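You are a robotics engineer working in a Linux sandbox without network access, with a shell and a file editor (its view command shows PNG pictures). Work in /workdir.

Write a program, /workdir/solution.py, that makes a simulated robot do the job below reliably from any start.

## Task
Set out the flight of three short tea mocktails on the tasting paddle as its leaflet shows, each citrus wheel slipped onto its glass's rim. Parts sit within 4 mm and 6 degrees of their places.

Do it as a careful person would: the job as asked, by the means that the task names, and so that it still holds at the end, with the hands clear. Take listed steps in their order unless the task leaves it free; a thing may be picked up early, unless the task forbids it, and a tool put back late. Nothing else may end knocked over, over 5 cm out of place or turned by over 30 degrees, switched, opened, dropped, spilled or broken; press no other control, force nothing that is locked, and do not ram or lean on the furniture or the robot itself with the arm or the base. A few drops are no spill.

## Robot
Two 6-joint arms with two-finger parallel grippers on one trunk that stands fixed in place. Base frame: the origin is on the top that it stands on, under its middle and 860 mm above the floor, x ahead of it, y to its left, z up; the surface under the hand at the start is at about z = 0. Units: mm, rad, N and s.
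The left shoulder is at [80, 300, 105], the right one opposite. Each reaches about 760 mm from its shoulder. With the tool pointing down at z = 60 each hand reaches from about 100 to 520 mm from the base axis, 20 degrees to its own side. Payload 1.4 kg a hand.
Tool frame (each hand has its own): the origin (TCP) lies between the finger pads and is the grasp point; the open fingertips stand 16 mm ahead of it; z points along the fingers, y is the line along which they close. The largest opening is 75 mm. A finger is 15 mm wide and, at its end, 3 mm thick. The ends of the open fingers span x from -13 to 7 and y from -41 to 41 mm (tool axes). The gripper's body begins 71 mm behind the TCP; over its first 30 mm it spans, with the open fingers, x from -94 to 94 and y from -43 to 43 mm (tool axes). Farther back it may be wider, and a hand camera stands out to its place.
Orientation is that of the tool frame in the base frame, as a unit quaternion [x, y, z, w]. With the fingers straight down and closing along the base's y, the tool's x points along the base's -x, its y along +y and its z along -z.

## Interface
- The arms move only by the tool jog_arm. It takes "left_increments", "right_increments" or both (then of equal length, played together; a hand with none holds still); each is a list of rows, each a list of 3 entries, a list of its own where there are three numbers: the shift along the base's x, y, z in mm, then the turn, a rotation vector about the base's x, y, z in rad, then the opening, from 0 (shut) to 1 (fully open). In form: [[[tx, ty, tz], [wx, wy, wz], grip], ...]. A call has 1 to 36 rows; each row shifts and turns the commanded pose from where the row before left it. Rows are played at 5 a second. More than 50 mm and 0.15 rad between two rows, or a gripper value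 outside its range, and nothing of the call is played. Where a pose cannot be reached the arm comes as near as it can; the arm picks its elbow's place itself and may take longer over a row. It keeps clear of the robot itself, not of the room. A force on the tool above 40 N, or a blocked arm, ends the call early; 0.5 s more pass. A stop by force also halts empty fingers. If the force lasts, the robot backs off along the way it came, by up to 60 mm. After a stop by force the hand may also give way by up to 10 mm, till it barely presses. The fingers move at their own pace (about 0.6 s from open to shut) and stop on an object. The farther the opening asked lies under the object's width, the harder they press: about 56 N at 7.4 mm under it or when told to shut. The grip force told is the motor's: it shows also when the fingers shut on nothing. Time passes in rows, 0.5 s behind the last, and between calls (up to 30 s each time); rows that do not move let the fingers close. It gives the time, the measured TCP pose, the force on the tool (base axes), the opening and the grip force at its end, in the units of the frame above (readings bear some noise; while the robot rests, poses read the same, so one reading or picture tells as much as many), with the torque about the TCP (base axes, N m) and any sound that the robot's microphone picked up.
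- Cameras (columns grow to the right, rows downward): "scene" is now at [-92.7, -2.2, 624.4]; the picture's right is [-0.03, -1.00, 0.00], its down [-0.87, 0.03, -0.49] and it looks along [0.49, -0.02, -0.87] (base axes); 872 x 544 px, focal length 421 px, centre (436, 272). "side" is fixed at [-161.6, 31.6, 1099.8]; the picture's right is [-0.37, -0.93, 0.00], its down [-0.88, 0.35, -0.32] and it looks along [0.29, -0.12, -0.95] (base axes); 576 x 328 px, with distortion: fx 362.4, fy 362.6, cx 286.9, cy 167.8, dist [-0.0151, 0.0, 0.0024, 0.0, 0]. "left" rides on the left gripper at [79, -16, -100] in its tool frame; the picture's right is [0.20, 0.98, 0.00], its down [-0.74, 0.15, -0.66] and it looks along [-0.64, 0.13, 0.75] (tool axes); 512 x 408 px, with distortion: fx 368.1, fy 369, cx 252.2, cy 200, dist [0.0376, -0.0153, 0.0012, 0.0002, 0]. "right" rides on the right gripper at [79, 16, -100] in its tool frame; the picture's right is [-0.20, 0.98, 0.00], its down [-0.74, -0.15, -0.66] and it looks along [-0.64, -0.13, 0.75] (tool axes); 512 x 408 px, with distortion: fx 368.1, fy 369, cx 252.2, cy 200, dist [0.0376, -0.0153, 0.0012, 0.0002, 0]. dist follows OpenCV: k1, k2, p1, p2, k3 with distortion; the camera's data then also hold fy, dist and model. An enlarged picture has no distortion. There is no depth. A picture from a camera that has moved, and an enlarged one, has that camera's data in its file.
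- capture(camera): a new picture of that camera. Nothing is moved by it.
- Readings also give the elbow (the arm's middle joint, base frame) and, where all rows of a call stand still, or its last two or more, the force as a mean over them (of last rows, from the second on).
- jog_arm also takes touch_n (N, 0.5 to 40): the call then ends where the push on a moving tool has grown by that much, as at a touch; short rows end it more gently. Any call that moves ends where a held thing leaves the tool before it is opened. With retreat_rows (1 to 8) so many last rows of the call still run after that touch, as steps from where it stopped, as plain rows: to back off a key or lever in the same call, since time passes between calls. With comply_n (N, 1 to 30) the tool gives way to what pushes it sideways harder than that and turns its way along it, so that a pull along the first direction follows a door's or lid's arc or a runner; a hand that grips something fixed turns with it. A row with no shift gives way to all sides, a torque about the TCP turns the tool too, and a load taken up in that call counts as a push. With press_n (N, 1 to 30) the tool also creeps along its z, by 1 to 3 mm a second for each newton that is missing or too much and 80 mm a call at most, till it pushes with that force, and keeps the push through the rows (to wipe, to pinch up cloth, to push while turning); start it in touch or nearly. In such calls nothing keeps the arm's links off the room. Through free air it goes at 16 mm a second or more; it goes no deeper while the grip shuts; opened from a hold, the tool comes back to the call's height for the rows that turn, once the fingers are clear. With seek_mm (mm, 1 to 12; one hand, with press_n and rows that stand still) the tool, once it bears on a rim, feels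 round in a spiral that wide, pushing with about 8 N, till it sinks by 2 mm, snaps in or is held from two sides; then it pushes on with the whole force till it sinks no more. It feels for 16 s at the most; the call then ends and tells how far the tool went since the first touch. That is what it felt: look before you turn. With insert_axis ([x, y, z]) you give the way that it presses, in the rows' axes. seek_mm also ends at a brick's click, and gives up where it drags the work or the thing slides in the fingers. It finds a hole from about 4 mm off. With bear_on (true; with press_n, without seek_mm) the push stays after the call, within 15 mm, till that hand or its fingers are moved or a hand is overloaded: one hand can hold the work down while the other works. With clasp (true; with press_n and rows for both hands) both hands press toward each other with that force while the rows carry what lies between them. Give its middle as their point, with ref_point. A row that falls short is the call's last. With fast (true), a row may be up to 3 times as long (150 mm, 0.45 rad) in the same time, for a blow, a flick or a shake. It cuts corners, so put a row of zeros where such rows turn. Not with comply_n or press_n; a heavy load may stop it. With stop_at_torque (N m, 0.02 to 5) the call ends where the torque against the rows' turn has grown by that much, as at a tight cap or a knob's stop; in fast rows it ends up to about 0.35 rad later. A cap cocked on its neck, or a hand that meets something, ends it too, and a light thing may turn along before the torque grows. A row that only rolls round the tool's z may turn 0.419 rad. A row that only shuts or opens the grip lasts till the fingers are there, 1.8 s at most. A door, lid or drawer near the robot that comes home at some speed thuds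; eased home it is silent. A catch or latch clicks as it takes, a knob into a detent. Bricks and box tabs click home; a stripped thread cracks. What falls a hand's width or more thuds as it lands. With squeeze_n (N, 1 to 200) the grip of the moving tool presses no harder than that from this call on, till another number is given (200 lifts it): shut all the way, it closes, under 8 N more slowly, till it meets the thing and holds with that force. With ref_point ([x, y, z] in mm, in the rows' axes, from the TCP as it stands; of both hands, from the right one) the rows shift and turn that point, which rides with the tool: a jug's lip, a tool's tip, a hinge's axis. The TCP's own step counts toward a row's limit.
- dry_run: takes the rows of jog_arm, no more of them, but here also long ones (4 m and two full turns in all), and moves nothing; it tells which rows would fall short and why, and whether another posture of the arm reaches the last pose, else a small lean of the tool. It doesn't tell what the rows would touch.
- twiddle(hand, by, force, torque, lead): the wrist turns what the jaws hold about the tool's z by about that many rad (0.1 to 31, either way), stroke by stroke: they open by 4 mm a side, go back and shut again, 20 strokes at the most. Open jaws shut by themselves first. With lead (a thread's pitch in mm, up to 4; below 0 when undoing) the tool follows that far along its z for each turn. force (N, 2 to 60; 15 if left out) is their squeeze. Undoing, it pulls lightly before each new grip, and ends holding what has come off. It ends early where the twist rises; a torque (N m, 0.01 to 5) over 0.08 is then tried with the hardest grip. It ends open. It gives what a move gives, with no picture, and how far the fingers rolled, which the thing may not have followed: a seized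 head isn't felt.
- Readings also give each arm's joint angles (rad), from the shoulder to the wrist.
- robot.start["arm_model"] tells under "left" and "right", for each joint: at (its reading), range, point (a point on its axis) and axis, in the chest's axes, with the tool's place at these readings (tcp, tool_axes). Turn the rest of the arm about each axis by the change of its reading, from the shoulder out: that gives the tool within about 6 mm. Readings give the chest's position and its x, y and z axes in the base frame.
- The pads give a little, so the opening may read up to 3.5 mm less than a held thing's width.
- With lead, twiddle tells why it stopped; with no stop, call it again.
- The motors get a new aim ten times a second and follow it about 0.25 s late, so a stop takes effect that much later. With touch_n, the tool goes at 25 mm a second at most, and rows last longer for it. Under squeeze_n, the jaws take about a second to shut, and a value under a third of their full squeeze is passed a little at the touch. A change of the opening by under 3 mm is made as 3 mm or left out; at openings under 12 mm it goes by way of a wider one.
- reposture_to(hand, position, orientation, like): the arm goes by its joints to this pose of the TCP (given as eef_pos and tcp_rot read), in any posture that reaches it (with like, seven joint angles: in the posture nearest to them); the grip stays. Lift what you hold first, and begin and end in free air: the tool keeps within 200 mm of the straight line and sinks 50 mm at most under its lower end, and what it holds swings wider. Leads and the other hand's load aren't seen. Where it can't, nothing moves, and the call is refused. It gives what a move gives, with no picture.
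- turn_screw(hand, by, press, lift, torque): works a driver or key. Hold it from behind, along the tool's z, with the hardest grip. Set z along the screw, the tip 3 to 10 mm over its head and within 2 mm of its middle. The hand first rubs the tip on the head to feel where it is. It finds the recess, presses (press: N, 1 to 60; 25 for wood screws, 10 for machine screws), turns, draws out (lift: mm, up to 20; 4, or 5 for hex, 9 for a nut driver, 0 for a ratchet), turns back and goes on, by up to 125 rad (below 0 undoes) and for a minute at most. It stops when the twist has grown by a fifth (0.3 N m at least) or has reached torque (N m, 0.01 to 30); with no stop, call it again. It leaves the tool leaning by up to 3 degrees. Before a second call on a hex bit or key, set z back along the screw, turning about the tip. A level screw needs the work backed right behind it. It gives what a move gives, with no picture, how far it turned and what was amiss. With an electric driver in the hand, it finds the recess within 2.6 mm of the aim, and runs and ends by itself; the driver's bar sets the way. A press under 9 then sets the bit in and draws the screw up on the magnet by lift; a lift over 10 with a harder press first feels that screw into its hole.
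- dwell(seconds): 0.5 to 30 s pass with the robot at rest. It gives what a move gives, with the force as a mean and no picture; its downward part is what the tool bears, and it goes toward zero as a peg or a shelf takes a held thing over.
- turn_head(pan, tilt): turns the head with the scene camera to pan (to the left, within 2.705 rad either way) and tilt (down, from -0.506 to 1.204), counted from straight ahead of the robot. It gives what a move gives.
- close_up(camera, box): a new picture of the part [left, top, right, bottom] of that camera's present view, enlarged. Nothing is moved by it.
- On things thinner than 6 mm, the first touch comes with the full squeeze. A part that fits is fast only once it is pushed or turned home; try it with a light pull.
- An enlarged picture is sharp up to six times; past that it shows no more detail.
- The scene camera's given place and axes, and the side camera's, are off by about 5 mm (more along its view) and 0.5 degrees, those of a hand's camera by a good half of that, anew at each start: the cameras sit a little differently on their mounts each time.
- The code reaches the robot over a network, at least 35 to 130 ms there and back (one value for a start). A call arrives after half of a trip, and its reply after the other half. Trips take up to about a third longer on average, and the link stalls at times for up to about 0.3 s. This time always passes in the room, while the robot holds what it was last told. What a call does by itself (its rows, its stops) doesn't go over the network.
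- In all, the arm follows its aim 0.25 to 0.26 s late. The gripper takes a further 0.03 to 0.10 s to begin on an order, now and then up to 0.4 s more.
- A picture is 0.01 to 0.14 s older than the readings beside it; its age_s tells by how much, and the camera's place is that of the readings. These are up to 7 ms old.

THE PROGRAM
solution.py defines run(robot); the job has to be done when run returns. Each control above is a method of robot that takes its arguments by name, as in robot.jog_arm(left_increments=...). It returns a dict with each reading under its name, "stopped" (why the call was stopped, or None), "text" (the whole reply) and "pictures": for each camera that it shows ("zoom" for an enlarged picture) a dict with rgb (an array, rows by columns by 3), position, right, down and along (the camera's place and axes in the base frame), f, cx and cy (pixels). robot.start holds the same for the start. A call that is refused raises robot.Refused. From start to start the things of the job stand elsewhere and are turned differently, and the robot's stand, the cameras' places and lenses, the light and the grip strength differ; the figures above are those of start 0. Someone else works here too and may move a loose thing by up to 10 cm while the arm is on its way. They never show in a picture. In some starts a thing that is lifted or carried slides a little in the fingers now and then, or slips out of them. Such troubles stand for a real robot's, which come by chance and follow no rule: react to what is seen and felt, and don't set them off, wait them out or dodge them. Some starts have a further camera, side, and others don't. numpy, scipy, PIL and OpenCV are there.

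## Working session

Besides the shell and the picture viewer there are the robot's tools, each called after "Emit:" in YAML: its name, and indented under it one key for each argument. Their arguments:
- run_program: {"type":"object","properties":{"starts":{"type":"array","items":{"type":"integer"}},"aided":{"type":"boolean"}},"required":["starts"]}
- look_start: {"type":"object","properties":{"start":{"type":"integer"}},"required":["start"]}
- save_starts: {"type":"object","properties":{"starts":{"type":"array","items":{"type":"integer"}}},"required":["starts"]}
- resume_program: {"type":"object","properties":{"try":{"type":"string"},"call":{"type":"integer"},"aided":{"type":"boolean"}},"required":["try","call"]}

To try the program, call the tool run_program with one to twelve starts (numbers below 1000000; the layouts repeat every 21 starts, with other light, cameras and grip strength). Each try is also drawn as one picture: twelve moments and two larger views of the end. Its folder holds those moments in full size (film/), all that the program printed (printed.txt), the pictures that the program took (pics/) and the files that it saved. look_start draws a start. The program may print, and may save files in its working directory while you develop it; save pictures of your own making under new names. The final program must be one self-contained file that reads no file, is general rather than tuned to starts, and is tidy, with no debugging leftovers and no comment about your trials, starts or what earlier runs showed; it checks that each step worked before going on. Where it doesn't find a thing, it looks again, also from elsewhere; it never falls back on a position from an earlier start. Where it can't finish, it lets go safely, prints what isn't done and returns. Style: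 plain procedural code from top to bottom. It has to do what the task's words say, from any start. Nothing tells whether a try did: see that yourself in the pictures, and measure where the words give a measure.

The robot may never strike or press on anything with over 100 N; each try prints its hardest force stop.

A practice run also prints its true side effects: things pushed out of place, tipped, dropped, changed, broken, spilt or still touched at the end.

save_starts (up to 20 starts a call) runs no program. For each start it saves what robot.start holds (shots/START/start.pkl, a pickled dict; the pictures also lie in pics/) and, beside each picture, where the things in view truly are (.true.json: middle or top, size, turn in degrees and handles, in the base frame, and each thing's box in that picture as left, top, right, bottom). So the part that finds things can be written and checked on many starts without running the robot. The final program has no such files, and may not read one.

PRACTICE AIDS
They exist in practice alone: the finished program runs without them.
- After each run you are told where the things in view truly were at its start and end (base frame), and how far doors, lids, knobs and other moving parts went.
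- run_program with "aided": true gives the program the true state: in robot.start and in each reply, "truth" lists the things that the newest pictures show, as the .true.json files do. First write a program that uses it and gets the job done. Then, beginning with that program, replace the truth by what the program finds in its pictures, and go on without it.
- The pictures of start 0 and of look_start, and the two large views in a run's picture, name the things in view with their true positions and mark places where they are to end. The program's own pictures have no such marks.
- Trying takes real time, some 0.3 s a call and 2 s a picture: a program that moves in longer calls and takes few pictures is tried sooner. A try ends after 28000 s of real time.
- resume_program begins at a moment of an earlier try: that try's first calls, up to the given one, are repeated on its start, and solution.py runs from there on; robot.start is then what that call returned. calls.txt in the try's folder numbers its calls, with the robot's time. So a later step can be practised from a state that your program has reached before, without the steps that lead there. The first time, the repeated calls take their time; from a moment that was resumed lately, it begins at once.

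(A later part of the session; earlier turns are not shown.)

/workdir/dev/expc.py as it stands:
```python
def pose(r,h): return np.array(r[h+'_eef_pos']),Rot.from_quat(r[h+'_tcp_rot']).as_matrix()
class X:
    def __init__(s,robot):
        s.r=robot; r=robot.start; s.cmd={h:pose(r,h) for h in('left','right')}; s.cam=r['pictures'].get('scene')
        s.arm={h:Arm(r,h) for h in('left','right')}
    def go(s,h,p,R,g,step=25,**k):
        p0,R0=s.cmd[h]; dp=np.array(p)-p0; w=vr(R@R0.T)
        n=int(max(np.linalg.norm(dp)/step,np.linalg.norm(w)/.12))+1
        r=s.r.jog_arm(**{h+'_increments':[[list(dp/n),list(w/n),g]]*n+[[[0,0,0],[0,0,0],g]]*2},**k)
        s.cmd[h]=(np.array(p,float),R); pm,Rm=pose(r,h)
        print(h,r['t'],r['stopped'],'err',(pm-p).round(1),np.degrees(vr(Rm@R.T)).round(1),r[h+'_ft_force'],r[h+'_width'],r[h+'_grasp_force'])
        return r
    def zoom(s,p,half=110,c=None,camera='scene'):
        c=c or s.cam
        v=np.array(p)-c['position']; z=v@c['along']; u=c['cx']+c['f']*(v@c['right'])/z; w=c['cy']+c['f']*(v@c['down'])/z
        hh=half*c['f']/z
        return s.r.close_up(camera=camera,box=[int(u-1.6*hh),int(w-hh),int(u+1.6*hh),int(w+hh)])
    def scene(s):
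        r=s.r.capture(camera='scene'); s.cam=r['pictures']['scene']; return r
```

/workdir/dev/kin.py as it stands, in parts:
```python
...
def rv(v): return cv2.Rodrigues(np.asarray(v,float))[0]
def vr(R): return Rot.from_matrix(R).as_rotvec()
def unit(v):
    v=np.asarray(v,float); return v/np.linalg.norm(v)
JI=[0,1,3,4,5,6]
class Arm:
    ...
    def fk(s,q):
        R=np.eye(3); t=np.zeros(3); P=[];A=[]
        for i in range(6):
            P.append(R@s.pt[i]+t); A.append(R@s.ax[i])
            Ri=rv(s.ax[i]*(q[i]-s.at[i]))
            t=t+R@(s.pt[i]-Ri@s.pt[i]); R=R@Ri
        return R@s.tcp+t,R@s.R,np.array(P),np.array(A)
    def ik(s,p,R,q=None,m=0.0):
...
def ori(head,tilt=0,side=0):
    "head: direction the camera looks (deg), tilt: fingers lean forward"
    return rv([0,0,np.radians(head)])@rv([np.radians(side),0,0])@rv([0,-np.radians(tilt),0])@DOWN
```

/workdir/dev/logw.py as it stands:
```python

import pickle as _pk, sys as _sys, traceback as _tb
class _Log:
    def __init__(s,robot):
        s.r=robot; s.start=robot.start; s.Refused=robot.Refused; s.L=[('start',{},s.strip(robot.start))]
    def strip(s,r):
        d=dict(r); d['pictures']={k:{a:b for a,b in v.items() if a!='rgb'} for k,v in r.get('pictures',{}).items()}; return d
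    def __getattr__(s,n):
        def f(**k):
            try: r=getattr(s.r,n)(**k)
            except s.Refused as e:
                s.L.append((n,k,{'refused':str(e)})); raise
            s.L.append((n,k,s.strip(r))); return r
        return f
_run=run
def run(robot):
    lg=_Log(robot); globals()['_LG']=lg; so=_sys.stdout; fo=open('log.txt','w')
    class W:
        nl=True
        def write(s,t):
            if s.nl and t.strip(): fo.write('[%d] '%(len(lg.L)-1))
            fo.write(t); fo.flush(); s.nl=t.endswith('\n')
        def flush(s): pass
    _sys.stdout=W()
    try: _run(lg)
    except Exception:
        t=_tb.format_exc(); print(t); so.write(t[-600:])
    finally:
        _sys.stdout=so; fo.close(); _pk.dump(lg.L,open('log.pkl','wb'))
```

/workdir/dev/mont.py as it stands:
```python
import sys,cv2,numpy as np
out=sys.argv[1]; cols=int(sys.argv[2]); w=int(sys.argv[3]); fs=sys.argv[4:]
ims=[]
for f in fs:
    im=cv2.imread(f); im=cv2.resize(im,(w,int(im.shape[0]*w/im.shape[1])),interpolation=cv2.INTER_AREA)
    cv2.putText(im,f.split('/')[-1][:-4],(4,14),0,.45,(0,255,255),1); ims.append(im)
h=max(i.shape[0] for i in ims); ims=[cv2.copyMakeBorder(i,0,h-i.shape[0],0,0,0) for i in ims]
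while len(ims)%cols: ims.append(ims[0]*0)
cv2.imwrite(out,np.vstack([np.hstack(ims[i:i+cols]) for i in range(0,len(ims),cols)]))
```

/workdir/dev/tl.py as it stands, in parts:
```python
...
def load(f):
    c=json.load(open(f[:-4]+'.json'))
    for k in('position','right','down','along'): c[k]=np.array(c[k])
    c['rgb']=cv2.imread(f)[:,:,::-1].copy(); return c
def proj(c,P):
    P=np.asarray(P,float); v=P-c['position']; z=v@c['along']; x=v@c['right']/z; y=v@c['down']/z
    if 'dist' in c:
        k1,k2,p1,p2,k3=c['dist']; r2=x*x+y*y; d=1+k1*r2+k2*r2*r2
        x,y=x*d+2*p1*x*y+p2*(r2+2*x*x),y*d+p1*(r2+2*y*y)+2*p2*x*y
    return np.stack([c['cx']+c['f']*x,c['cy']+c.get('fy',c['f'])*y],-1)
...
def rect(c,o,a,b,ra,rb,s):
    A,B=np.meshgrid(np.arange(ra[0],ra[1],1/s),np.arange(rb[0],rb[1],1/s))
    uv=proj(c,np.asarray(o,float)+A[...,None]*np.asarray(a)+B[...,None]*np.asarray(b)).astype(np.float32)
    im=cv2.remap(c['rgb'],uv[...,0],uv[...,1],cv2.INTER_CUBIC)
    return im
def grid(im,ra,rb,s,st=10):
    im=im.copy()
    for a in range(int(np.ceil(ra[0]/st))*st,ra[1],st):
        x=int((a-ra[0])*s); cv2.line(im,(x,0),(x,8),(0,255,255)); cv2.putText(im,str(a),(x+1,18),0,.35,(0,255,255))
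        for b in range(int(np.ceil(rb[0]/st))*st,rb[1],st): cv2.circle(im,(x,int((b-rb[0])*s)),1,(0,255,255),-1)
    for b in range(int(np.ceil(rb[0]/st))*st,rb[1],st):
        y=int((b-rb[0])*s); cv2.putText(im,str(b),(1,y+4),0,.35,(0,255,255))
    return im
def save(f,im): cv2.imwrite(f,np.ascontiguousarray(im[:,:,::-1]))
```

View /workdir/tmp/a.png

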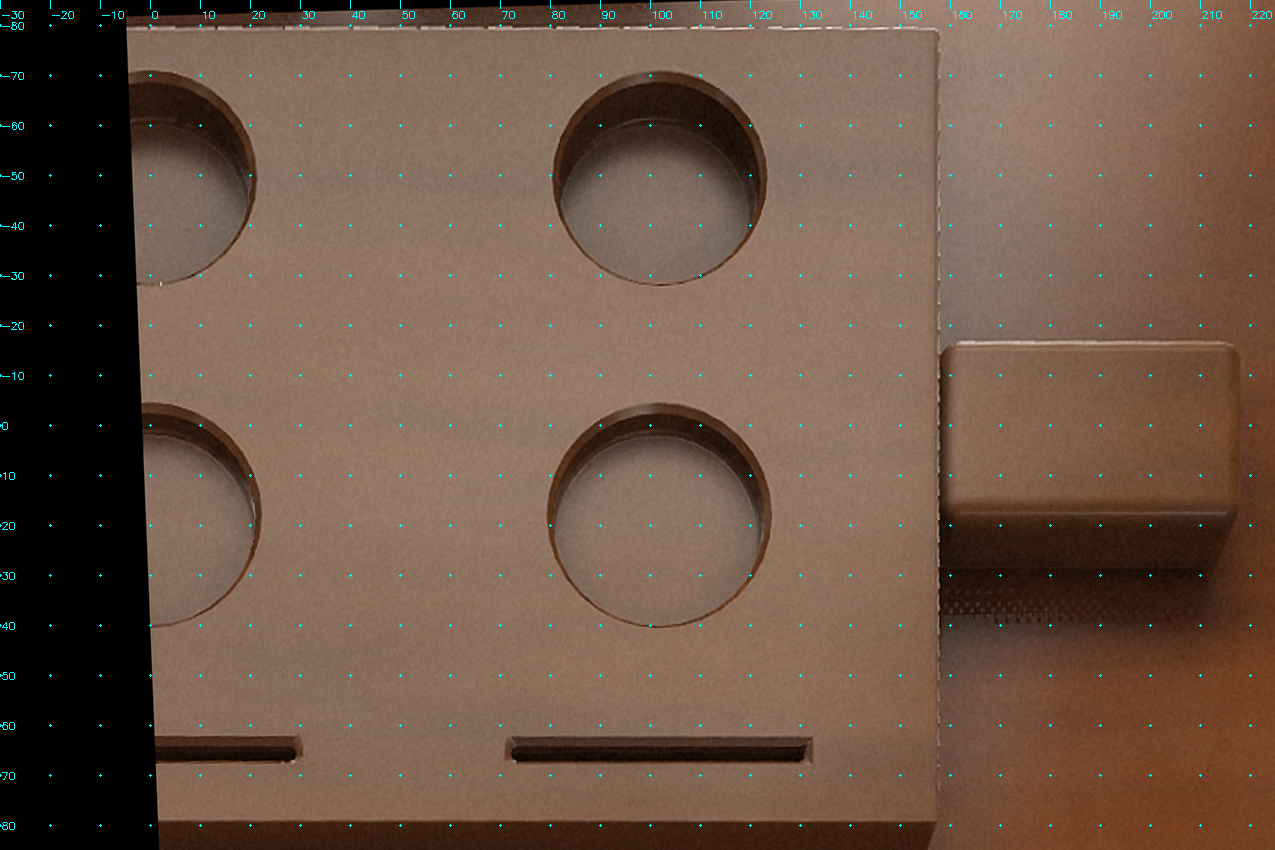

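```bash
cd /workdir
cat > dev/pf.py <<'E'
from tl import *
from scipy.ndimage import map_coordinates as mc
def paddle_pts():
    P=[];N=[];ID=[];t=np.arange(36)*np.pi/18;k=0
    for a in(-100,0,100):
        for b,r in((-48.7,21.1),(17.7,22.1)):
            n=np.c_[np.cos(t),np.sin(t)];P.append([a,b]+r*n);N.append(n);ID+=[k]*36;k+=1
        s=np.linspace(-26,26,10)
        for sg in(-1,1):
            P.append(np.c_[a+s,0*s+63.9+sg*2.6]);N.append(np.tile([0,sg],(10,1)))
            P.append([[a+sg*30,63.9]]*2);N.append([[sg,0]]*2);ID+=[k]*12
        k+=1
    return np.vstack(P),np.vstack(N),np.array(ID)
PP,PN,PID=paddle_pts()
def world(pad):
    a=np.array([np.cos(pad[2]),np.sin(pad[2]),0]);b=np.cross(a,[0,0,1]);M=np.array([a,b])
    return np.array([pad[0],pad[1],18])+PP@M,PN@M
def moved(c,x,o):
    R=rv(x[3:6]);d=dict(c);d['position']=o+R@(c['position']-o)+x[:3]
    for k in('right','down','along'):d[k]=R@c[k]
    return d
def samp(g,uv): return mc(g,[uv[...,1],uv[...,0]],order=1,mode='constant',cval=np.nan)
def gray(c,s): return cv2.GaussianBlur(np.log(c['rgb'].astype(np.float32).mean(2)+8),(0,0),s)
def pn(c,W,N):
    uv=proj(c,W);T=np.cross([0,0,1],N);t=proj(c,W+.2*T)-uv;n=np.c_[t[:,1],-t[:,0]];n/=np.linalg.norm(n,axis=1)[:,None]
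    n*=np.sign(((proj(c,W+.2*N)-uv)*n).sum(1))[:,None];return uv,n
def fit(c,W,N,o,mask,x0=None,ranges=(10,7,5,3,3,2,2)):
    g=gray(c,.8);g[mask]=np.nan;x=np.zeros(7) if x0 is None else np.r_[x0,0][:7]
    fr=((W-c['position'])@c['along'])>40;fr&=(np.abs(proj(c,W)-[c['cx'],c['cy']])<[600,500]).all(1);W=W[fr];N=N[fr]
    for rg in ranges:
        uv,n=pn(moved(c,x,o),W,N);s=np.arange(-rg-1,rg+1.01,.5)
        pr=samp(g,uv[:,None]+(s+x[6])[None,:,None]*n[:,None]);d=pr[:,2:]-pr[:,:-2];s=s[1:-1]
        ok=~np.isnan(d).any(1);d=np.nan_to_num(d);i=np.clip((d*np.exp(-.5*(s/rg)**2)).argmax(1),1,len(s)-2);r=np.arange(len(d))
        a,b,e=d[r,i-1],d[r,i],d[r,i+1];off=s[i]+.5*np.clip(.5*(a-e)/(a-2*b+e-1e-9),-1,1);w0=np.clip(b/.06,0,1)*ok
        J=np.stack([((proj(moved(c,x+np.eye(7)[k]*(1e-2 if k<3 else 1e-4),o),W)-uv)*n).sum(1)/(1e-2 if k<3 else 1e-4) for k in range(6)]+[np.ones(len(W))],1)
        dx=np.zeros(7);L=np.diag(1/np.array([10,10,10,.1,.1,.1,.2])**2)
        for it in range(6):
            res=off-J@dx;w=w0/(1+(res/(.25*rg))**2);H=J.T@(J*w[:,None])+L;dx=np.linalg.solve(H,J.T@(w*off)-L@x)
        x=x+dx
    inl=(np.abs(res)<1)&(w0>.3)
    return x,inl.sum(),ok.sum(),np.sqrt((res[inl]**2).mean()),H
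def coarse(c,W,N,o,mask):
    g=gray(c,2.0);gx=cv2.Sobel(g,-1,1,0)/8;gy=cv2.Sobel(g,-1,0,1)/8;m=cv2.dilate(mask.astype('u1'),np.ones((9,9)))>0
    k=np.where(m,0,1/(np.hypot(gx,gy)+.01));gx*=k;gy*=k;best=(-1e9,);H,Wd=g.shape;M=60
    G=[cv2.copyMakeBorder(a,2*M+1,2*M+1,2*M+1,2*M+1,0).astype('f4') for a in(gx,gy)]
    for roll in np.radians(np.arange(-6,6.1,1.5)):
      for dz in(-12,-6,0,6,12):
        x=np.r_[c['along']*dz,c['along']*roll];cc=moved(c,x,c['position']);uv,n=pn(cc,W,N)
        ok=((W-c['position'])@c['along']>40)&(uv[:,0]>-M)&(uv[:,0]<Wd+M)&(uv[:,1]>-M)&(uv[:,1]<H+M);S=0
        for (u,v),nn in zip(np.round(uv[ok]).astype(int)+M+1,n[ok]): S=S+G[0][v:v+2*M+1:2,u:u+2*M+1:2]*nn[0]+G[1][v:v+2*M+1:2,u:u+2*M+1:2]*nn[1]
        j=np.unravel_index(S.argmax(),S.shape)
        if S[j]>best[0]:best=(S[j],x,np.array(j[::-1])*2-M)
    _,x,sh=best;R=rv((-c['down']*sh[0]+c['right']*sh[1])/c['f'])@rv(x[3:])
    pos=c['position']+x[:3];return np.r_[pos-o-R@(c['position']-o),vr(R)]
def calls(run):
    L=pickle.load(open(run+'/log.pkl','rb'));fs=[f for f in sorted(glob.glob(run+'/pics/*.png')) if '/000_' not in f];k=0;out=[]
    for i,(n,a,r) in enumerate(L):
        f=None
        if i and r.get('pictures'): f=fs[k];k+=1
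        out.append((n,a,r,f))
    return out
E
cat > tmp/f.py <<'E'
import sys; sys.path.insert(0,'dev')
from pf import *
np.set_printoptions(suppress=True,linewidth=200,precision=1)
D={}
for st in(0,4,9):
    C=calls(f'runs/005_start{st}');T=C[0][2]['truth'][0];y=np.radians(T['yaw']);pad=[T['centre'][0]-30*np.cos(y),T['centre'][1]-30*np.sin(y),y];W,N=world(pad)
    for h in('right','left'):
        cs=[(load(f),C[i-1][2]) for i,(n,a,r,f) in enumerate(C) if f and h in f]
        mask=cv2.dilate((np.percentile([c['rgb'][...,0].astype(int)-c['rgb'][...,2] for c,r in cs],75,axis=0)<24).astype('u1'),np.ones((5,5)))>0
        out=[];ims=[]
        for c,r in cs:
            p=np.array(r[h+'_eef_pos']);R=Rot.from_quat(r[h+'_tcp_rot']).as_matrix()
            x0=coarse(c,W,N,p,mask);x,ni,no,rms,H=fit(c,W,N,p,mask,x0)
            if st==0: print(h,p,x[:3],np.degrees(x[3:6]),'tool',np.degrees(R.T@x[3:6]),ni,no,'%.2f %.2f'%(rms,x[6]))
            out.append((r,x,ni,no,H));im=c['rgb'].copy()
            for u in proj(moved(c,x,p),W): cv2.circle(im,(int(u[0]*16),int(u[1]*16)),12,(0,255,0),-1,16,4)
            ims.append(cv2.resize(im,(384,306)))
        D[st,h]=(C[0][2],out)
        if st==0 and h=='right': save('tmp/a.png',np.vstack([np.hstack(ims[:3]),np.hstack(ims[3:6])]))
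pickle.dump(D,open('tmp/D.pkl','wb'))
E
python3 tmp/f.py
```

```text
right [293.4 -49.4 159.5] [  8.1 -12.1  -6. ] [-3.2  2.3 -1.3] tool [2.1 3.2 1.5] 168 214 0.37 -0.41
right [324.6 -76.8 155.1] [ 6.9 -4.2 -2.3] [-3.   3.6 -1.1] tool [-1.7  4.   2.2] 185 213 0.47 -0.88
right [290.1 -84.  163.8] [ 6.6 -5.5 -3.3] [-3.3  4.  -1.4] tool [-2.5  4.   2.5] 215 254 0.42 -0.84
right [283.   28.8 145.7] [ 9.4 -7.9 -3.9] [-4.6  3.3 -1.2] tool [-2.   5.1  1.7] 123 168 0.51 -0.56
right [283.7 -56.1 140.1] [  8.2 -10.   -5.1] [-3.4  2.1 -1.3] tool [2.  3.4 1.2] 149 194 0.35 -0.32
right [286.7   4.3 136. ] [13.3 -9.3 -4.7] [-3.5  3.2 -1.3] tool [-2.1  4.4  0.9] 137 185 0.43 -0.59
right [277.5 -65.6 135.8] [ 8.6 -8.3 -3.5] [-3.5  3.2 -1.5] tool [0.  4.5 2.2] 192 215 0.51 -0.70
right [282.6 -25.3 133.6] [10.7 -8.8 -4.9] [-3.4  2.1 -1.3] tool [-0.   4.1  1.1] 170 211 0.37 -0.42
right [291.8 -15.9 147.2] [ 8.6 -8.4 -4.4] [-4.1  2.6 -1.4] tool [-2.4  4.4  0.9] 163 203 0.46 -0.76
right [354.1 -88.1 132.8] [ 5.8 -4.7 -2.3] [-3.2  3.8 -1.2] tool [-2.9  3.8  1.9] 173 206 0.45 -0.97
right [284.4 -19.  144.1] [ 7.8 -7.6 -3.2] [-4.1  2.9 -1. ] tool [-2.7  4.3  0.9] 159 197 0.47 -0.75
right [300.7  11.5 153.9] [12.3 -9.8 -5.6] [-3.6  3.1 -1.1] tool [-0.1  4.7  1.2] 150 196 0.42 -0.55
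right [333.5 -49.5 144.7] [ 6.2 -4.2 -3.4] [-3.7  3.5 -0.9] tool [-3.   3.9  1.7] 190 214 0.46 -1.03
right [292.1 -47.3 148.5] [10.  -8.6 -3.6] [-3.7  3.2 -1.6] tool [0.3 4.9 1.7] 155 218 0.44 -0.59
right [286.7  -1.  145.4] [10.3 -9.6 -5.1] [-3.9  2.5 -1.4] tool [-0.4  4.8  0.8] 145 181 0.47 -0.57
right [289.1  -9.8 148.5] [12.6 -9.6 -4.7] [-3.4  3.2 -1.2] tool [-1.3  4.4  1.6] 155 207 0.44 -0.60
left [283.5 -20.5 134.5] [-2.6  0.6 -2.8] [-0.5 -1.7 -0.1] tool [-0.8 -1.4  0.5] 120 157 0.50 -0.54
left [290.1  82.1 135. ] [-0.8  0.5 -2.5] [-0.2 -1.4 -0.1] tool [-0.2 -1.4  0.2] 167 233 0.45 -0.80
left [326.9  87.3 128.5] [-2.  -0.6  2. ] [ 0.7 -1.3  0.1] tool [-1.5  0.2  0.3] 159 199 0.47 -1.08
left [280.8 -37.9 140.4] [-2.1 -0.1 -3.4] [-0.3 -1.6 -0.1] tool [-0.5 -1.5  0.4] 128 168 0.44 -0.57
left [284.2 -13.7 149. ] [ 0.6  1.7 -2.8] [-0.7 -0.6 -0.3] tool [-0.1 -0.9  0.4] 101 148 0.48 -0.74
left [291.4  65.9 139.5] [-0.7 -0.2 -2.3] [ 0.1 -1.6  0.1] tool [-0.9 -1.3  0.1] 184 242 0.44 -0.77
left [291.1  22.  150.9] [-3.1 -1.2 -0.1] [ 0.1 -1.2 -0.1] tool [-1.  -0.6  0.3] 120 173 0.51 -0.69
left [284.9   1.  143.8] [ 0.2  0.4 -2.2] [-0.3 -1.  -0.1] tool [-0.5 -0.9  0.1] 125 166 0.48 -0.74
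left [302.9  43.4 129.5] [-1.3 -2.3  0.4] [ 0.4 -1.   0.2] tool [-0.9  0.4 -0.2] 160 192 0.54 -0.96
left [317.1  88.7 131.2] [-1.7  0.5  3.2] [ 0.6 -1.1  0.2] tool [-1.1  0.3  0.3] 154 172 0.52 -1.04
left [298.7  93.8 145.3] [ 0.1 -1.3  0.4] [-0.  -0.7  0.1] tool [-0.7 -0.3  0. ] 170 208 0.48 -0.98
left [281.9  46.9 143.3] [-3.6 -3.4  0.5] [ 0.3 -1.2  0. ] tool [-1.1  0.4  0. ] 155 176 0.51 -0.92
left [274.3  55.5 137.7] [-1.8 -1.3 -1.3] [-0.1 -0.9 -0.2] tool [-0.7 -0.4  0.3] 144 188 0.47 -0.87
left [275.3  29.2 139. ] [-2.4  0.6 -1.8] [-0.2 -1.4 -0.4] tool [ 0.1 -1.4  0.5] 153 238 0.40 -0.75
left [310.   78.8 142.4] [ 0.1 -1.5 -0.4] [ 0.3 -0.7 -0.1] tool [-0.7 -0.3  0.2] 171 217 0.50 -1.01
left [311.5  83.4 129.9] [-1.1 -1.2 -0.4] [ 0.3 -1.2 -0. ] tool [-1.2 -0.4  0.4] 161 219 0.53 -1.09
```

View /workdir/tmp/a.png

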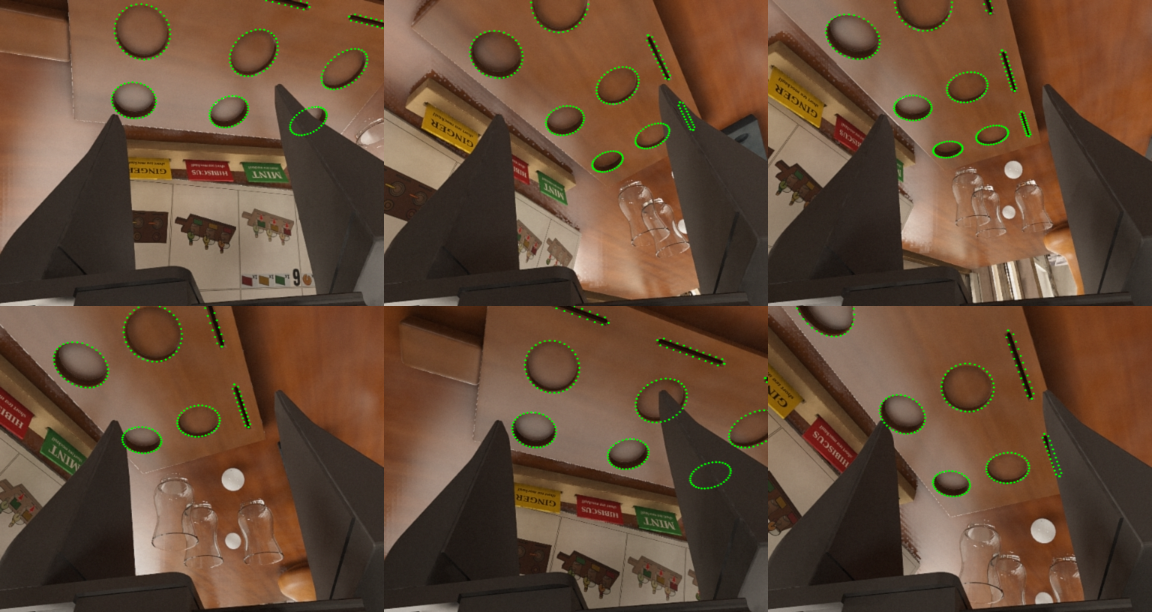

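```bash
cd /workdir; cat > tmp/k.py <<'E'
import sys; sys.path.insert(0,'dev')
from pf import *
from scipy.optimize import least_squares
np.set_printoptions(suppress=True,linewidth=200,precision=1)
D=pickle.load(open('tmp/D.pkl','rb'))
for (st,h),(s0,out) in D.items():
    arm=Arm(s0,h); A=[];Y=[]
    for r,x,ni,no,H in out:
        if ni<.55*no: continue
        q=np.array(r[h+'_joint angles'])[JI];p,R,P,Ax=arm.fk(q)
        J=np.vstack([np.cross(Ax,p-P).T,Ax.T]); cam=p+R@[79,16 if h=='right' else -16,-100]
        Jc=np.vstack([np.c_[R,np.cross(R.T,p-cam).T],np.c_[0*R,R]])
        A.append(np.c_[J,Jc]);Y.append(x[:6])
    Wt=np.r_[[1]*3,[200]*3];pr=np.r_[[.05]*6,[2.5]*3,[.005]*3]
    AA=np.vstack([a*Wt[:,None] for a in A]+[np.diag(1/pr)]);YY=np.r_[np.concatenate([y*Wt for y in Y]),np.zeros(12)]
    z=np.linalg.lstsq(AA,YY,rcond=None)[0];res=np.array([y-a@z for a,y in zip(A,Y)])
    print(st,h,len(A),'dq',np.degrees(z[:6]),'cam',z[6:9],np.degrees(z[9:]),'res',res[:,:3].std(0),np.degrees(res[:,3:].std(0)),'mean',np.mean(Y,0)[:3],np.degrees(np.mean(Y,0)[3:]))
E
python3 tmp/k.py
```

```text
0 right 16 dq [-1.3  2.9 -3.2  5.   0.7 -0.2] cam [-6.4 -4.9  2.7] [-0.6 -0.2  0.1] res [1.3 1.5 1.2] [0.2 0.5 0.2] mean [ 9.1 -8.  -4.1] [-3.6  3.  -1.3]
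0 left 16 dq [ 1.  -0.9  1.7 -1.5  1.4  0.7] cam [-0.6  2.2 -1.2] [ 0.4 -0.1 -0.1] res [1.2 1.1 1.9] [0.3 0.3 0.2] mean [-1.4 -0.6 -0.8] [ 0.  -1.2 -0.1]
4 right 16 dq [ 0.6  1.4 -2.   1.7  2.9  2.6] cam [ 3.3  0.5 -0.7] [-0.5 -0.2  0. ] res [0.8 0.6 1.3] [0.1 0.5 0.2] mean [-0.2 -3.7 -1.5] [-2.1 -0.7 -2.5]
4 left 16 dq [ 1.   0.4 -0.8  1.1  4.1  0.7] cam [-0.5  2.4 -1.4] [-0.2  0.2 -0.1] res [1.1 1.3 1.1] [0.3 0.3 0.3] mean [4.5 7.7 3. ] [ 4.  -1.7  0.1]
9 right 16 dq [-0.3  0.8 -0.5  1.4  1.   2.6] cam [ 5.  -0.7 -2.3] [-0.1 -0.   0.1] res [1.1 1.8 1.5] [0.3 0.4 0.2] mean [-2.8 -8.3  1.3] [-1.7  0.7 -3. ]
9 left 16 dq [-0.9  1.1 -0.   2.6  0.6 -1.5] cam [-5.5  3.9  1.6] [ 0.7  0.6 -0.1] res [1.5 1.1 1.6] [0.4 0.4 0.4] mean [ 8.3 10.6 -9.2] [ 3.8  1.7 -0.5]
```

```bash
cd /workdir
cat > tmp/j.py <<'E'
import sys; sys.path.insert(0,'dev')
from pf import *
np.set_printoptions(suppress=True,linewidth=200,precision=1)
for st in(0,4,9):
  C=calls(f'runs/005_start{st}');s0=C[0][2]
  for h in('right','left'):
    arm=Arm(s0,h);p=np.array(s0[h+'_eef_pos']);R=Rot.from_quat(s0[h+'_tcp_rot']).as_matrix();q0=arm.at;E=[];S=[];F=[]
    for n,a,r,f in C:
        if n!='jog_arm' or h+'_increments' not in a: continue
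        rows=a[h+'_increments']
        for k,row in enumerate(rows):
            if k==len(rows)-4: q0=arm.ik(p,R)[0]
            p=p+row[0];R=rv(row[1])@R
        qc,ok=arm.ik(p,R);q=np.array(r[h+'_joint angles'])[JI];pm,Rm=arm.fk(q)[:2]
        F.append(np.r_[pm-r[h+'_eef_pos'],1000*vr(Rm@Rot.from_quat(r[h+'_tcp_rot']).as_matrix().T)])
        E.append(1000*(q-qc));S.append(qc-q0)
        if st==0 and h=='right' and len(E)<14:print((1000*(qc-q0)).round(0),E[-1])
    E=np.array(E);S=np.sign(S);fit_=[np.polyfit(S[:,j],E[:,j],1) for j in range(6)]
    print(st,h,'lag',np.array(fit_)[:,0],'bias',np.array(fit_)[:,1],'res',np.array([(E[:,j]-np.polyval(fit_[j],S[:,j])).std() for j in range(6)]),'fk',np.abs(F).max(0))
E
python3 tmp/j.py
```

```text
[  -3. -188.   53.   -8.    1.   -5.] [ 2.6  3.9  0.7  5.4 -4.6  9.6]
[-187.   52.  -39.  -13.    4.    8.] [-1.1 -0.4  0.9  8.4 -1.6 -9.5]
[-187.   52.  -39.  -13.    4.    8.] [-3.1 -3.5  1.9  6.5  2.2 -2.8]
[-171.   34.  -26.   -8.    2.    4.] [ 1.6 -5.4  7.9  3.4  2.1  3. ]
[171.  35. -26.  -8.  -2.  -4.] [ 3.9 -5.5  5.9  3.5  2.2  0.2]
[187.  52. -38. -13.  -4.  -8.] [ 0.9 -2.4  5.9  5.4 -3.6  9.5]
[187.  52. -38. -13.  -4.  -8.] [-1.4 -2.1  3.7  6.4 -4.6  7.6]
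[ 92. 130. -99.  -2. -47.  19.] [-2.4 -5.2  7.7 -2.9  9.8 -6.5]
[ -23.   22.  -27.   37.  -31. -236.] [-0.9 -4.7  6.2 -8.4  8.5  8.8]
[  49. -189.  200. -125.   15.  -84.] [ -6.8   5.7  -5.1  11.3 -10.4   4.8]
[  88.  177. -211.   66.   49.   87.] [ -3.1  -2.5   2.7  -6.8 -11.   -8.7]
[-60. -28.  45.  29.   9. 156.] [ 1.5  4.7 -2.8 -6.3 -4.7 -6.4]
[  57.   48.  -59.    5.   29. -176.] [ -2.8  -4.7   4.4  -7.2 -12.6   7.3]
0 right lag [-0.9 -4.1 -3.1 -5.9 -6.4 -6.7] bias [ 0.4  0.9  0.1 -0.4 -0.5  0.3] res [2.5 1.7 3.2 2.6 5.4 4.9] fk [0.6 0.7 0.5 3.3 2.6 2.1]
0 left lag [-0.4 -3.6 -3.3 -8.4 -5.7 -7.5] bias [-1.2 -2.1  5.3 -3.7 -1.1 -0.7] res [2.2 2.7 3.8 3.5 5.2 5.5] fk [0.5 0.6 0.6 2.5 3.1 2.5]
4 right lag [-0.3 -4.   0.2 -6.6 -6.  -5.2] bias [-0.1 -1.1  6.3 -6.4 -1.   1.2] res [ 2.7  5.9 10.8  7.2  5.8  5. ] fk [0.6 0.4 0.7 1.3 1.7 2.1]
4 left lag [ 0.4 -1.6 -1.7 -5.7 -6.8 -7.3] bias [ 1.3  1.4 -2.   2.5  0.   1.2] res [4.2 2.9 4.7 4.3 5.4 4.4] fk [0.5 0.6 0.5 2.9 2.4 2.5]
9 right lag [-0.7 -2.9 -3.4 -5.  -6.1 -6. ] bias [ 1.7 -1.1 -2.2  5.4 -1.1  0. ] res [3.9 4.6 5.3 4.2 5.4 4.6] fk [0.5 0.7 0.5 2.4 2.4 2. ]
9 left lag [-0.2 -2.4 -1.  -7.7 -4.4 -7.4] bias [-0.5 -2.6  3.7 -0.9 -0.1 -0.1] res [2.8 5.3 7.7 5.1 4.2 4.9] fk [0.6 0.5 0.5 2.8 2.  2.5]
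```

```bash
cd /workdir; cat > dev/exp3.py <<'E'
def run(robot):
    x=X(robot); h='right'; arm=x.arm[h]
    x.go(h,[320,-300,200],ori(0,20),1)
    r=x.go(h,[290,-70,140],ori(50,5),1)
    q0=arm.ik(*x.cmd[h])[0]
    def goq(q,n=1,hold=0):
        p,R=arm.fk(q)[:2]; p0,R0=x.cmd[h]
        r=robot.jog_arm(right_increments=[[list((p-p0)/n),list(vr(R@R0.T)/n),1]]*n+[[[0,0,0],[0,0,0],1]]*hold); x.cmd[h]=(p,R); return r
    for j in range(6):
        for sg in(1,-1):
            goq(q0+np.eye(6)[j]*.08*sg,4); goq(q0,12,2); robot.capture(camera=h)
    robot.close_up(camera=h,box=[0,0,512,408]); robot.close_up(camera=h,box=[128,0,384,204]); robot.close_up(camera=h,box=[0,0,170,136])
    for s in list(range(0,30,2))+list(range(30,-30,-2))+list(range(-30,0,2)):
        r=goq(q0+s*.001); print('step',s,(1000*(np.array(r[h+'_joint angles'])[JI]-q0)).round(0))
    def look(hh,p,R,t,half):
        x.go(hh,p,R,1); c=robot.capture(camera=hh)['pictures'][hh]; x.zoom(t,half,c,hh)
    x.go(h,[250,-230,200],ori(10,20),1)
    look(h,[200,-283,125],ori(0,20),[219,-285,27],55)
    x.go(h,[250,-230,200],ori(10,20),1)
    look(h,[400,-230,110],ori(-30,35),[446,-297,49],80)
    x.go('left',[330,300,200],ori(0,20),1)
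    look('left',[340,190,130],ori(10,30),[400,229,45],80)
E
cat dev/kin.py dev/expc.py dev/exp3.py dev/logw.py > solution.py
cat > tmp/g.py <<'E'
import sys; sys.path.insert(0,'dev')
from tl import *
ims=[]
for f,R,ax,rb in(('025',ori(90,90)@rv([0,0,-.75]),1,(-50,50)),('022',ori(90,90)@rv([0,0,1.0]),0,(-110,30))):
    c=load(f'runs/004_start0/pics/{f}_zoom.png'); ra=(-170,30); c['rgb']=np.clip(c['rgb']*1.6,0,255).astype('u1')
    print((R.T@unit(np.array([250,0,260])-c['position'])).round(2))
    ims.append(grid(rect(c,[250,0,260],R[:,2],R[:,ax],ra,rb,4.5),ra,rb,4.5))
save('tmp/a.png',np.vstack(ims))
E
python3 tmp/g.py
```

```text
[ 1. -0.  0.]
[-0.18 -0.98  0.  ]
```

Emit:
run_program:
  starts: [0]
  aided: true

```text
start 0: the program ran to its end; ended at 124 s after 105 calls; force stops 0; side effects: none; picture: runs/006_start0/film.png
truly, at the start (base frame, mm): tasting paddle middle [332.0, -9.0, 9.0], turned -92.0 degrees; small tulip glass middle [400.0, 229.0, 45.0], turned -12.0 degrees; ice ball middle [319.0, 243.0, 15.0], turned 102.0 degrees; orange wheel middle [335.0, -280.0, 27.0], turned -88.0 degrees; red mocktail flask middle [66.0, -104.0, 49.0], turned 22.0 degrees; red name card middle [460.0, 15.0, 26.0], turned -90.0 degrees; small tulip glass middle [317.0, 351.0, 45.0], turned -83.0 degrees; ice ball middle [382.0, 454.0, 15.0], turned -25.0 degrees; lemon wheel middle [219.0, -285.0, 27.0], turned -88.0 degrees; yellow mocktail flask middle [268.0, -449.0, 49.0], turned 3.0 degrees; yellow name card middle [459.0, -61.0, 26.0], turned -90.0 degrees; small tulip glass middle [398.0, 318.0, 45.0], turned -80.0 degrees; ice ball middle [107.0, 103.0, 15.0], turned 100.0 degrees; lime wheel middle [277.0, -283.0, 27.0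], turned -88.0 degrees; green mocktail flask middle [446.0, -297.0, 49.0], turned 177.0 degrees; green name card middle [460.0, 91.0, 26.0], turned -90.0 degrees
truly, at the end (base frame, mm): tasting paddle middle [332.0, -9.0, 9.0], turned -92.0 degrees; small tulip glass middle [400.0, 229.0, 45.0], turned -12.0 degrees; ice ball middle [319.0, 243.0, 15.0], turned 102.0 degrees; orange wheel middle [335.0, -280.0, 27.0], turned -88.0 degrees; red mocktail flask middle [66.0, -104.0, 49.0], turned 22.0 degrees; red name card middle [460.0, 15.0, 26.0], turned -90.0 degrees; small tulip glass middle [317.0, 351.0, 45.0], turned -83.0 degrees; ice ball middle [382.0, 454.0, 15.0], turned -25.0 degrees; lemon wheel middle [219.0, -285.0, 27.0], turned -88.0 degrees; yellow mocktail flask middle [268.0, -449.0, 49.0], turned 3.0 degrees; yellow name card middle [459.0, -61.0, 26.0], turned -90.0 degrees; small tulip glass middle [398.0, 318.0, 45.0], turned -80.0 degrees; ice ball middle [107.0, 103.0, 15.0], turned 100.0 degrees; lime wheel middle [277.0, -283.0, 27.0], turned -88.0 degrees; green mocktail flask middle [446.0, -297.0, 49.0], turned 177.0 degrees; green name card middle [460.0, 91.0, 26.0], turned -90.0 degrees
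                     ~~~~~~^^^^^^^^^^^^^
  File "solution.py", line 53, in zoom
    return s.r.close_up(camera=camera,box=[int(u-1.6*hh),int(w-hh),int(u+1.6*hh),int(w+hh)])
           ~~~~~~~~~~~~^^^^^^^^^^^^^^^^^^^^^^^^^^^^^^^^^^^^^^^^^^^^^^^^^^^^^^^^^^^^^^^^^^^^^
  File "solution.py", line 87, in f
    try: r=getattr(s.r,n)(**k)
           ~~~~~~~~~~~~~~^^^^^
           ~~~~~~~~~~~~^^
Refused: -54 is not a number from 0 to 408
```

View /workdir/tmp/a.png

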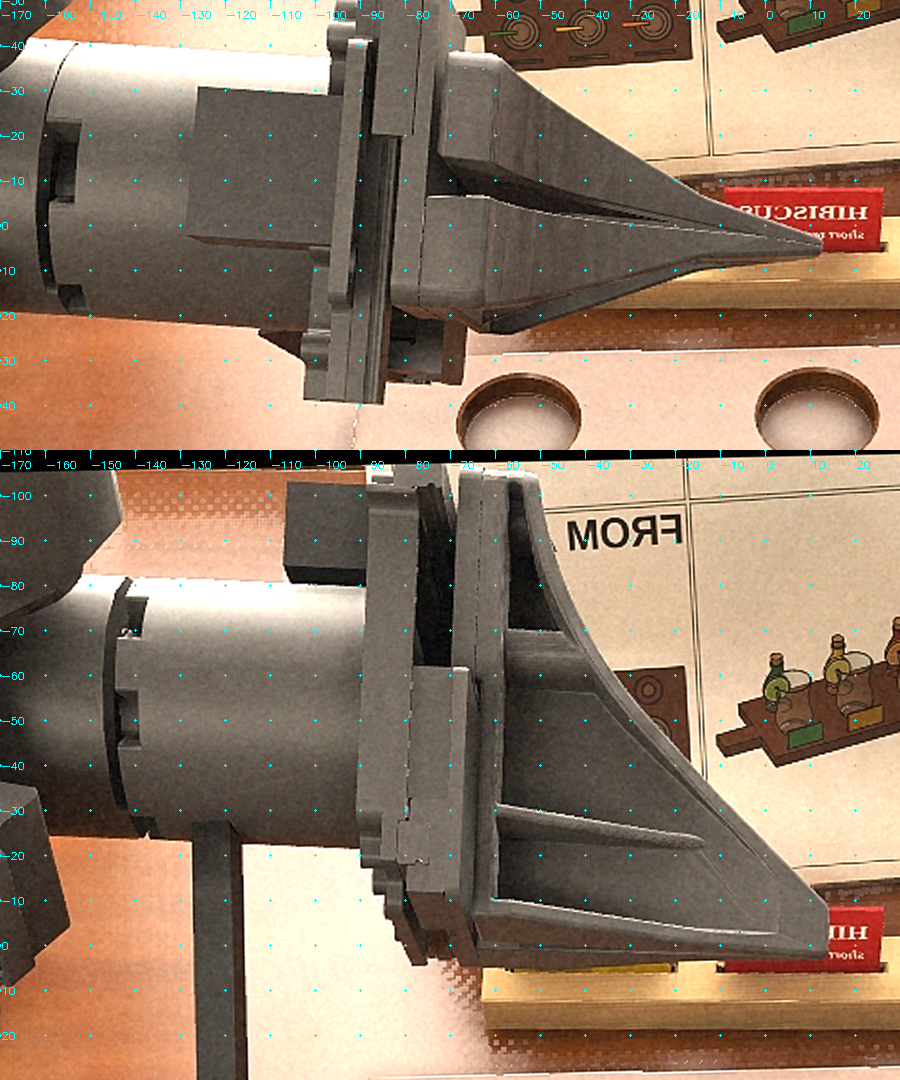

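```bash
cd /workdir
grep step runs/006_start0/log.txt | awk 'NR%3==1' | cut -d' ' -f2-; cat > tmp/b.py <<'E'
import sys; sys.path.insert(0,'dev')
from pf import *
np.set_printoptions(suppress=True,linewidth=200,precision=1)
C=calls('runs/006_start0');h='right';arm=Arm(C[0][2],h)
cs=[(load(f),C[i-1][2]) for i,(n,a,r,f) in enumerate(C) if f and h in f][:12]
T=C[0][2]['truth'][0];y=np.radians(T['yaw']);pad=[T['centre'][0]-30*np.cos(y),T['centre'][1]-30*np.sin(y),y];W,N=world(pad)
mask=cv2.dilate((cv2.blur(cs[0][0]['rgb'].mean(2),(5,5))<62).astype('u1'),np.ones((3,3)))>0
mask=cv2.dilate(cv2.morphologyEx(mask.astype('u1'),cv2.MORPH_OPEN,np.ones((15,15))),np.ones((7,7)))>0
X=[];x0=None
for c,r in cs:
    p=np.array(r[h+'_eef_pos'])
    if x0 is None:x0=coarse(c,W,N,p,mask)
    x,ni,no,rms,H=fit(c,W,N,p,mask,x0);x0=x;cc=moved(c,x,p)
    q=np.array(r[h+'_joint angles'])[JI];X.append((q,proj(cc,W[:216:36]).mean(0)-proj(c,W[:216:36]).mean(0),x))
    print(1000*(q-X[0][0]),X[-1][1]-X[0][1],x[:3],1000*x[3:6],ni,no)
print([f for n,a,r,f in C if f][12:])
E
python3 tmp/b.py; python3 dev/mont.py tmp/a.png 3 560 $(ls runs/006_start0/pics/*zoom.png)
```

```text
step 0 [-1. -5.  6. -3. -7. -7.]
step 6 [ 6. -3. 11.  1. -4.  3.]
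step 12 [11.  2. 16.  8.  3.  7.]
step 18 [16. 11. 23. 13.  7. 12.]
step 24 [21. 16. 29. 20. 14. 21.]
step 30 [30. 27. 34. 27. 19. 28.]
step 24 [27. 25. 23. 27. 19. 28.]
step 18 [20. 18. 23. 20. 19. 28.]
step 12 [14. 11. 11. 16. 17. 21.]
step 6 [ 4.  8.  9. 13. 12. 12.]
step 0 [2. 4. 1. 8. 7. 7.]
step -6 [-5. -8.  2. -3.  3.  3.]
step -12 [-10. -10. -12.  -5.  -5.  -2.]
step -18 [-15. -20. -12. -15. -11. -11.]
step -24 [-24. -24. -20. -17. -19. -18.]
step -30 [-28. -27. -27. -22. -23. -21.]
step -24 [-28. -29. -20. -26. -23. -23.]
step -18 [-21. -24. -15. -26. -21. -23.]
step -12 [-15. -17.  -8. -15. -21. -18.]
step -6 [ -7. -15.   2. -13. -14.  -7.]
[0. 0. 0. 0. 0. 0.] [0. 0.] [ 7.1 -7.  -2.2] [-67.2  36.2 -26.3] 170 204
[-3.  0.  7.  0. -5.  0.] [4.2 0.3] [ 8.2 -8.9 -2.7] [-67.8  37.5 -31.7] 147 198
[-1.  7.  3.  2. -3.  2.] [ 3.4 -0.1] [ 8.4 -7.9 -2.2] [-70.2  39.1 -30.7] 145 196
[  2. -11.  12.  -2.  -3.   2.] [ 2.1 -0.2] [ 7.7 -8.3 -1.8] [-67.7  37.2 -30.4] 150 205
[ 0. -4.  5. -2. -3.  2.] [ 2. -0.] [ 7.7 -7.9 -2.1] [-68.5  37.2 -29.4] 162 205
[ 2. -4.  7. -2. -3.  2.] [2.9 0.2] [ 7.9 -8.3 -2.1] [-69.2  38.3 -31.5] 152 201
[ 2. -2.  7.  5. -3.  2.] [2.6 0.6] [ 7.6 -8.3 -2.8] [-67.   36.  -29.9] 143 193
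[ 0. -4.  9. -7. -3.  2.] [ 0.8 -0.1] [ 7.5 -7.2 -2.3] [-67.3  37.6 -27.4] 155 203
[-1. -4.  9. -4.  4.  2.] [1.8 0.4] [ 7.3 -7.7 -2. ] [-70.1  35.9 -29. ] 151 203
[ -1.  -5.   9.  -2. -19.   2.] [-0.1 -0.1] [ 8.  -7.7 -3.6] [-60.1  41.7 -25.1] 138 195
[  0.  -9.  16.  -4. -10.   7.] [1.5 0.7] [ 7.1 -7.8 -2.5] [-68.4  39.  -30.2] 149 194
[ -1.  -4.   7.  -2. -12.  -8.] [-0.4  0.1] [ 7.  -6.8 -1.7] [-69.3  38.1 -27.3] 149 197
['runs/006_start0/pics/052_zoom.png', 'runs/006_start0/pics/053_zoom.png', 'runs/006_start0/pics/054_zoom.png', 'runs/006_start0/pics/127_right.png']
```

View /workdir/tmp/a.png

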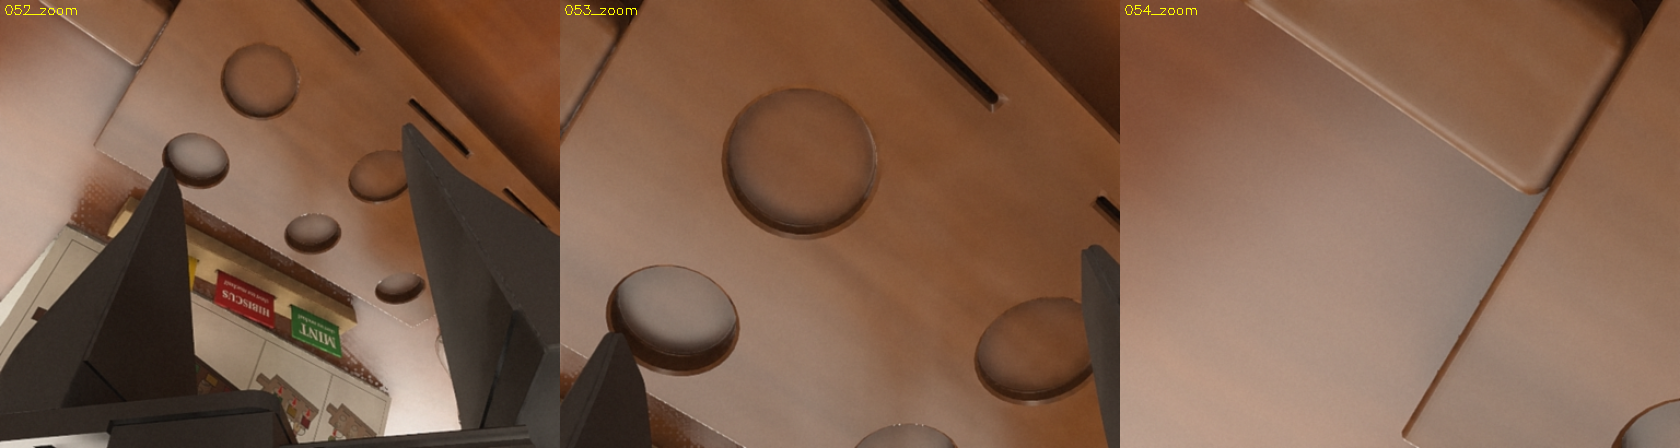

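```bash
cd /workdir
python3 - <<'E'
s=open('dev/expc.py').read()
s=s.replace("box=[int(u-1.6*hh),int(w-hh),int(u+1.6*hh),int(w+hh)])","box=box)").replace("        hh=half*c['f']/z\n","        H,W=c['rgb'].shape[:2]; hh=min(half*c['f']/z,H/2); hw=hh*W/H; u=np.clip(u,hw,W-hw); w=np.clip(w,hh,H-hh); box=[int(u-hw),int(w-hh),int(u+hw),int(w+hh)]\n")
open('dev/expc.py','w').write(s)
E
cat > dev/exp4.py <<'E'
def run(robot):
    x=X(robot); h='left'
    def look(hh,p,R,t,half):
        x.go(hh,p,R,1); c=robot.capture(camera=hh)['pictures'][hh]; x.zoom(t,half,c,hh)
    x.go(h,[350,300,220],ori(0,30),1)
    x.go(h,[300,170,220],ori(0,40),1)
    look(h,[290,200,110],ori(15,45),[400,229,45],65)
    x.go(h,[300,170,220],ori(0,40),1)
    x.go(h,[380,120,220],ori(-60,40),1)
    look(h,[430,60,130],ori(-100,25,-15),[460,15,26],65)
    x.go(h,[380,120,220],ori(-60,40),1)
    look(h,[380,-200,110],ori(-60,50),[446,-297,49],65) if 0 else None
    x.go(h,[350,300,220],ori(0,30),1)
    h='right'
    x.go(h,[330,-300,220],ori(0,30),1)
    x.go(h,[330,-180,220],ori(-10,40),1)
    look(h,[390,-215,100],ori(-50,42),[446,-297,49],65)
    x.go(h,[330,-180,220],ori(-10,40),1)
    x.go(h,[260,-240,200],ori(-10,30),1)
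    look(h,[290,-250,110],ori(-15,32),[277,-283,27],35)
    x.go(h,[330,-180,220],ori(-10,40),1)
    x.go(h,[250,0,220],ori(60,40),1)
    robot.turn_head(pan=0,tilt=.8); x.scene(); x.zoom([520,0,130],200)
E
cat dev/kin.py dev/expc.py dev/exp4.py dev/logw.py > solution.py
```

```text
(no output)
```

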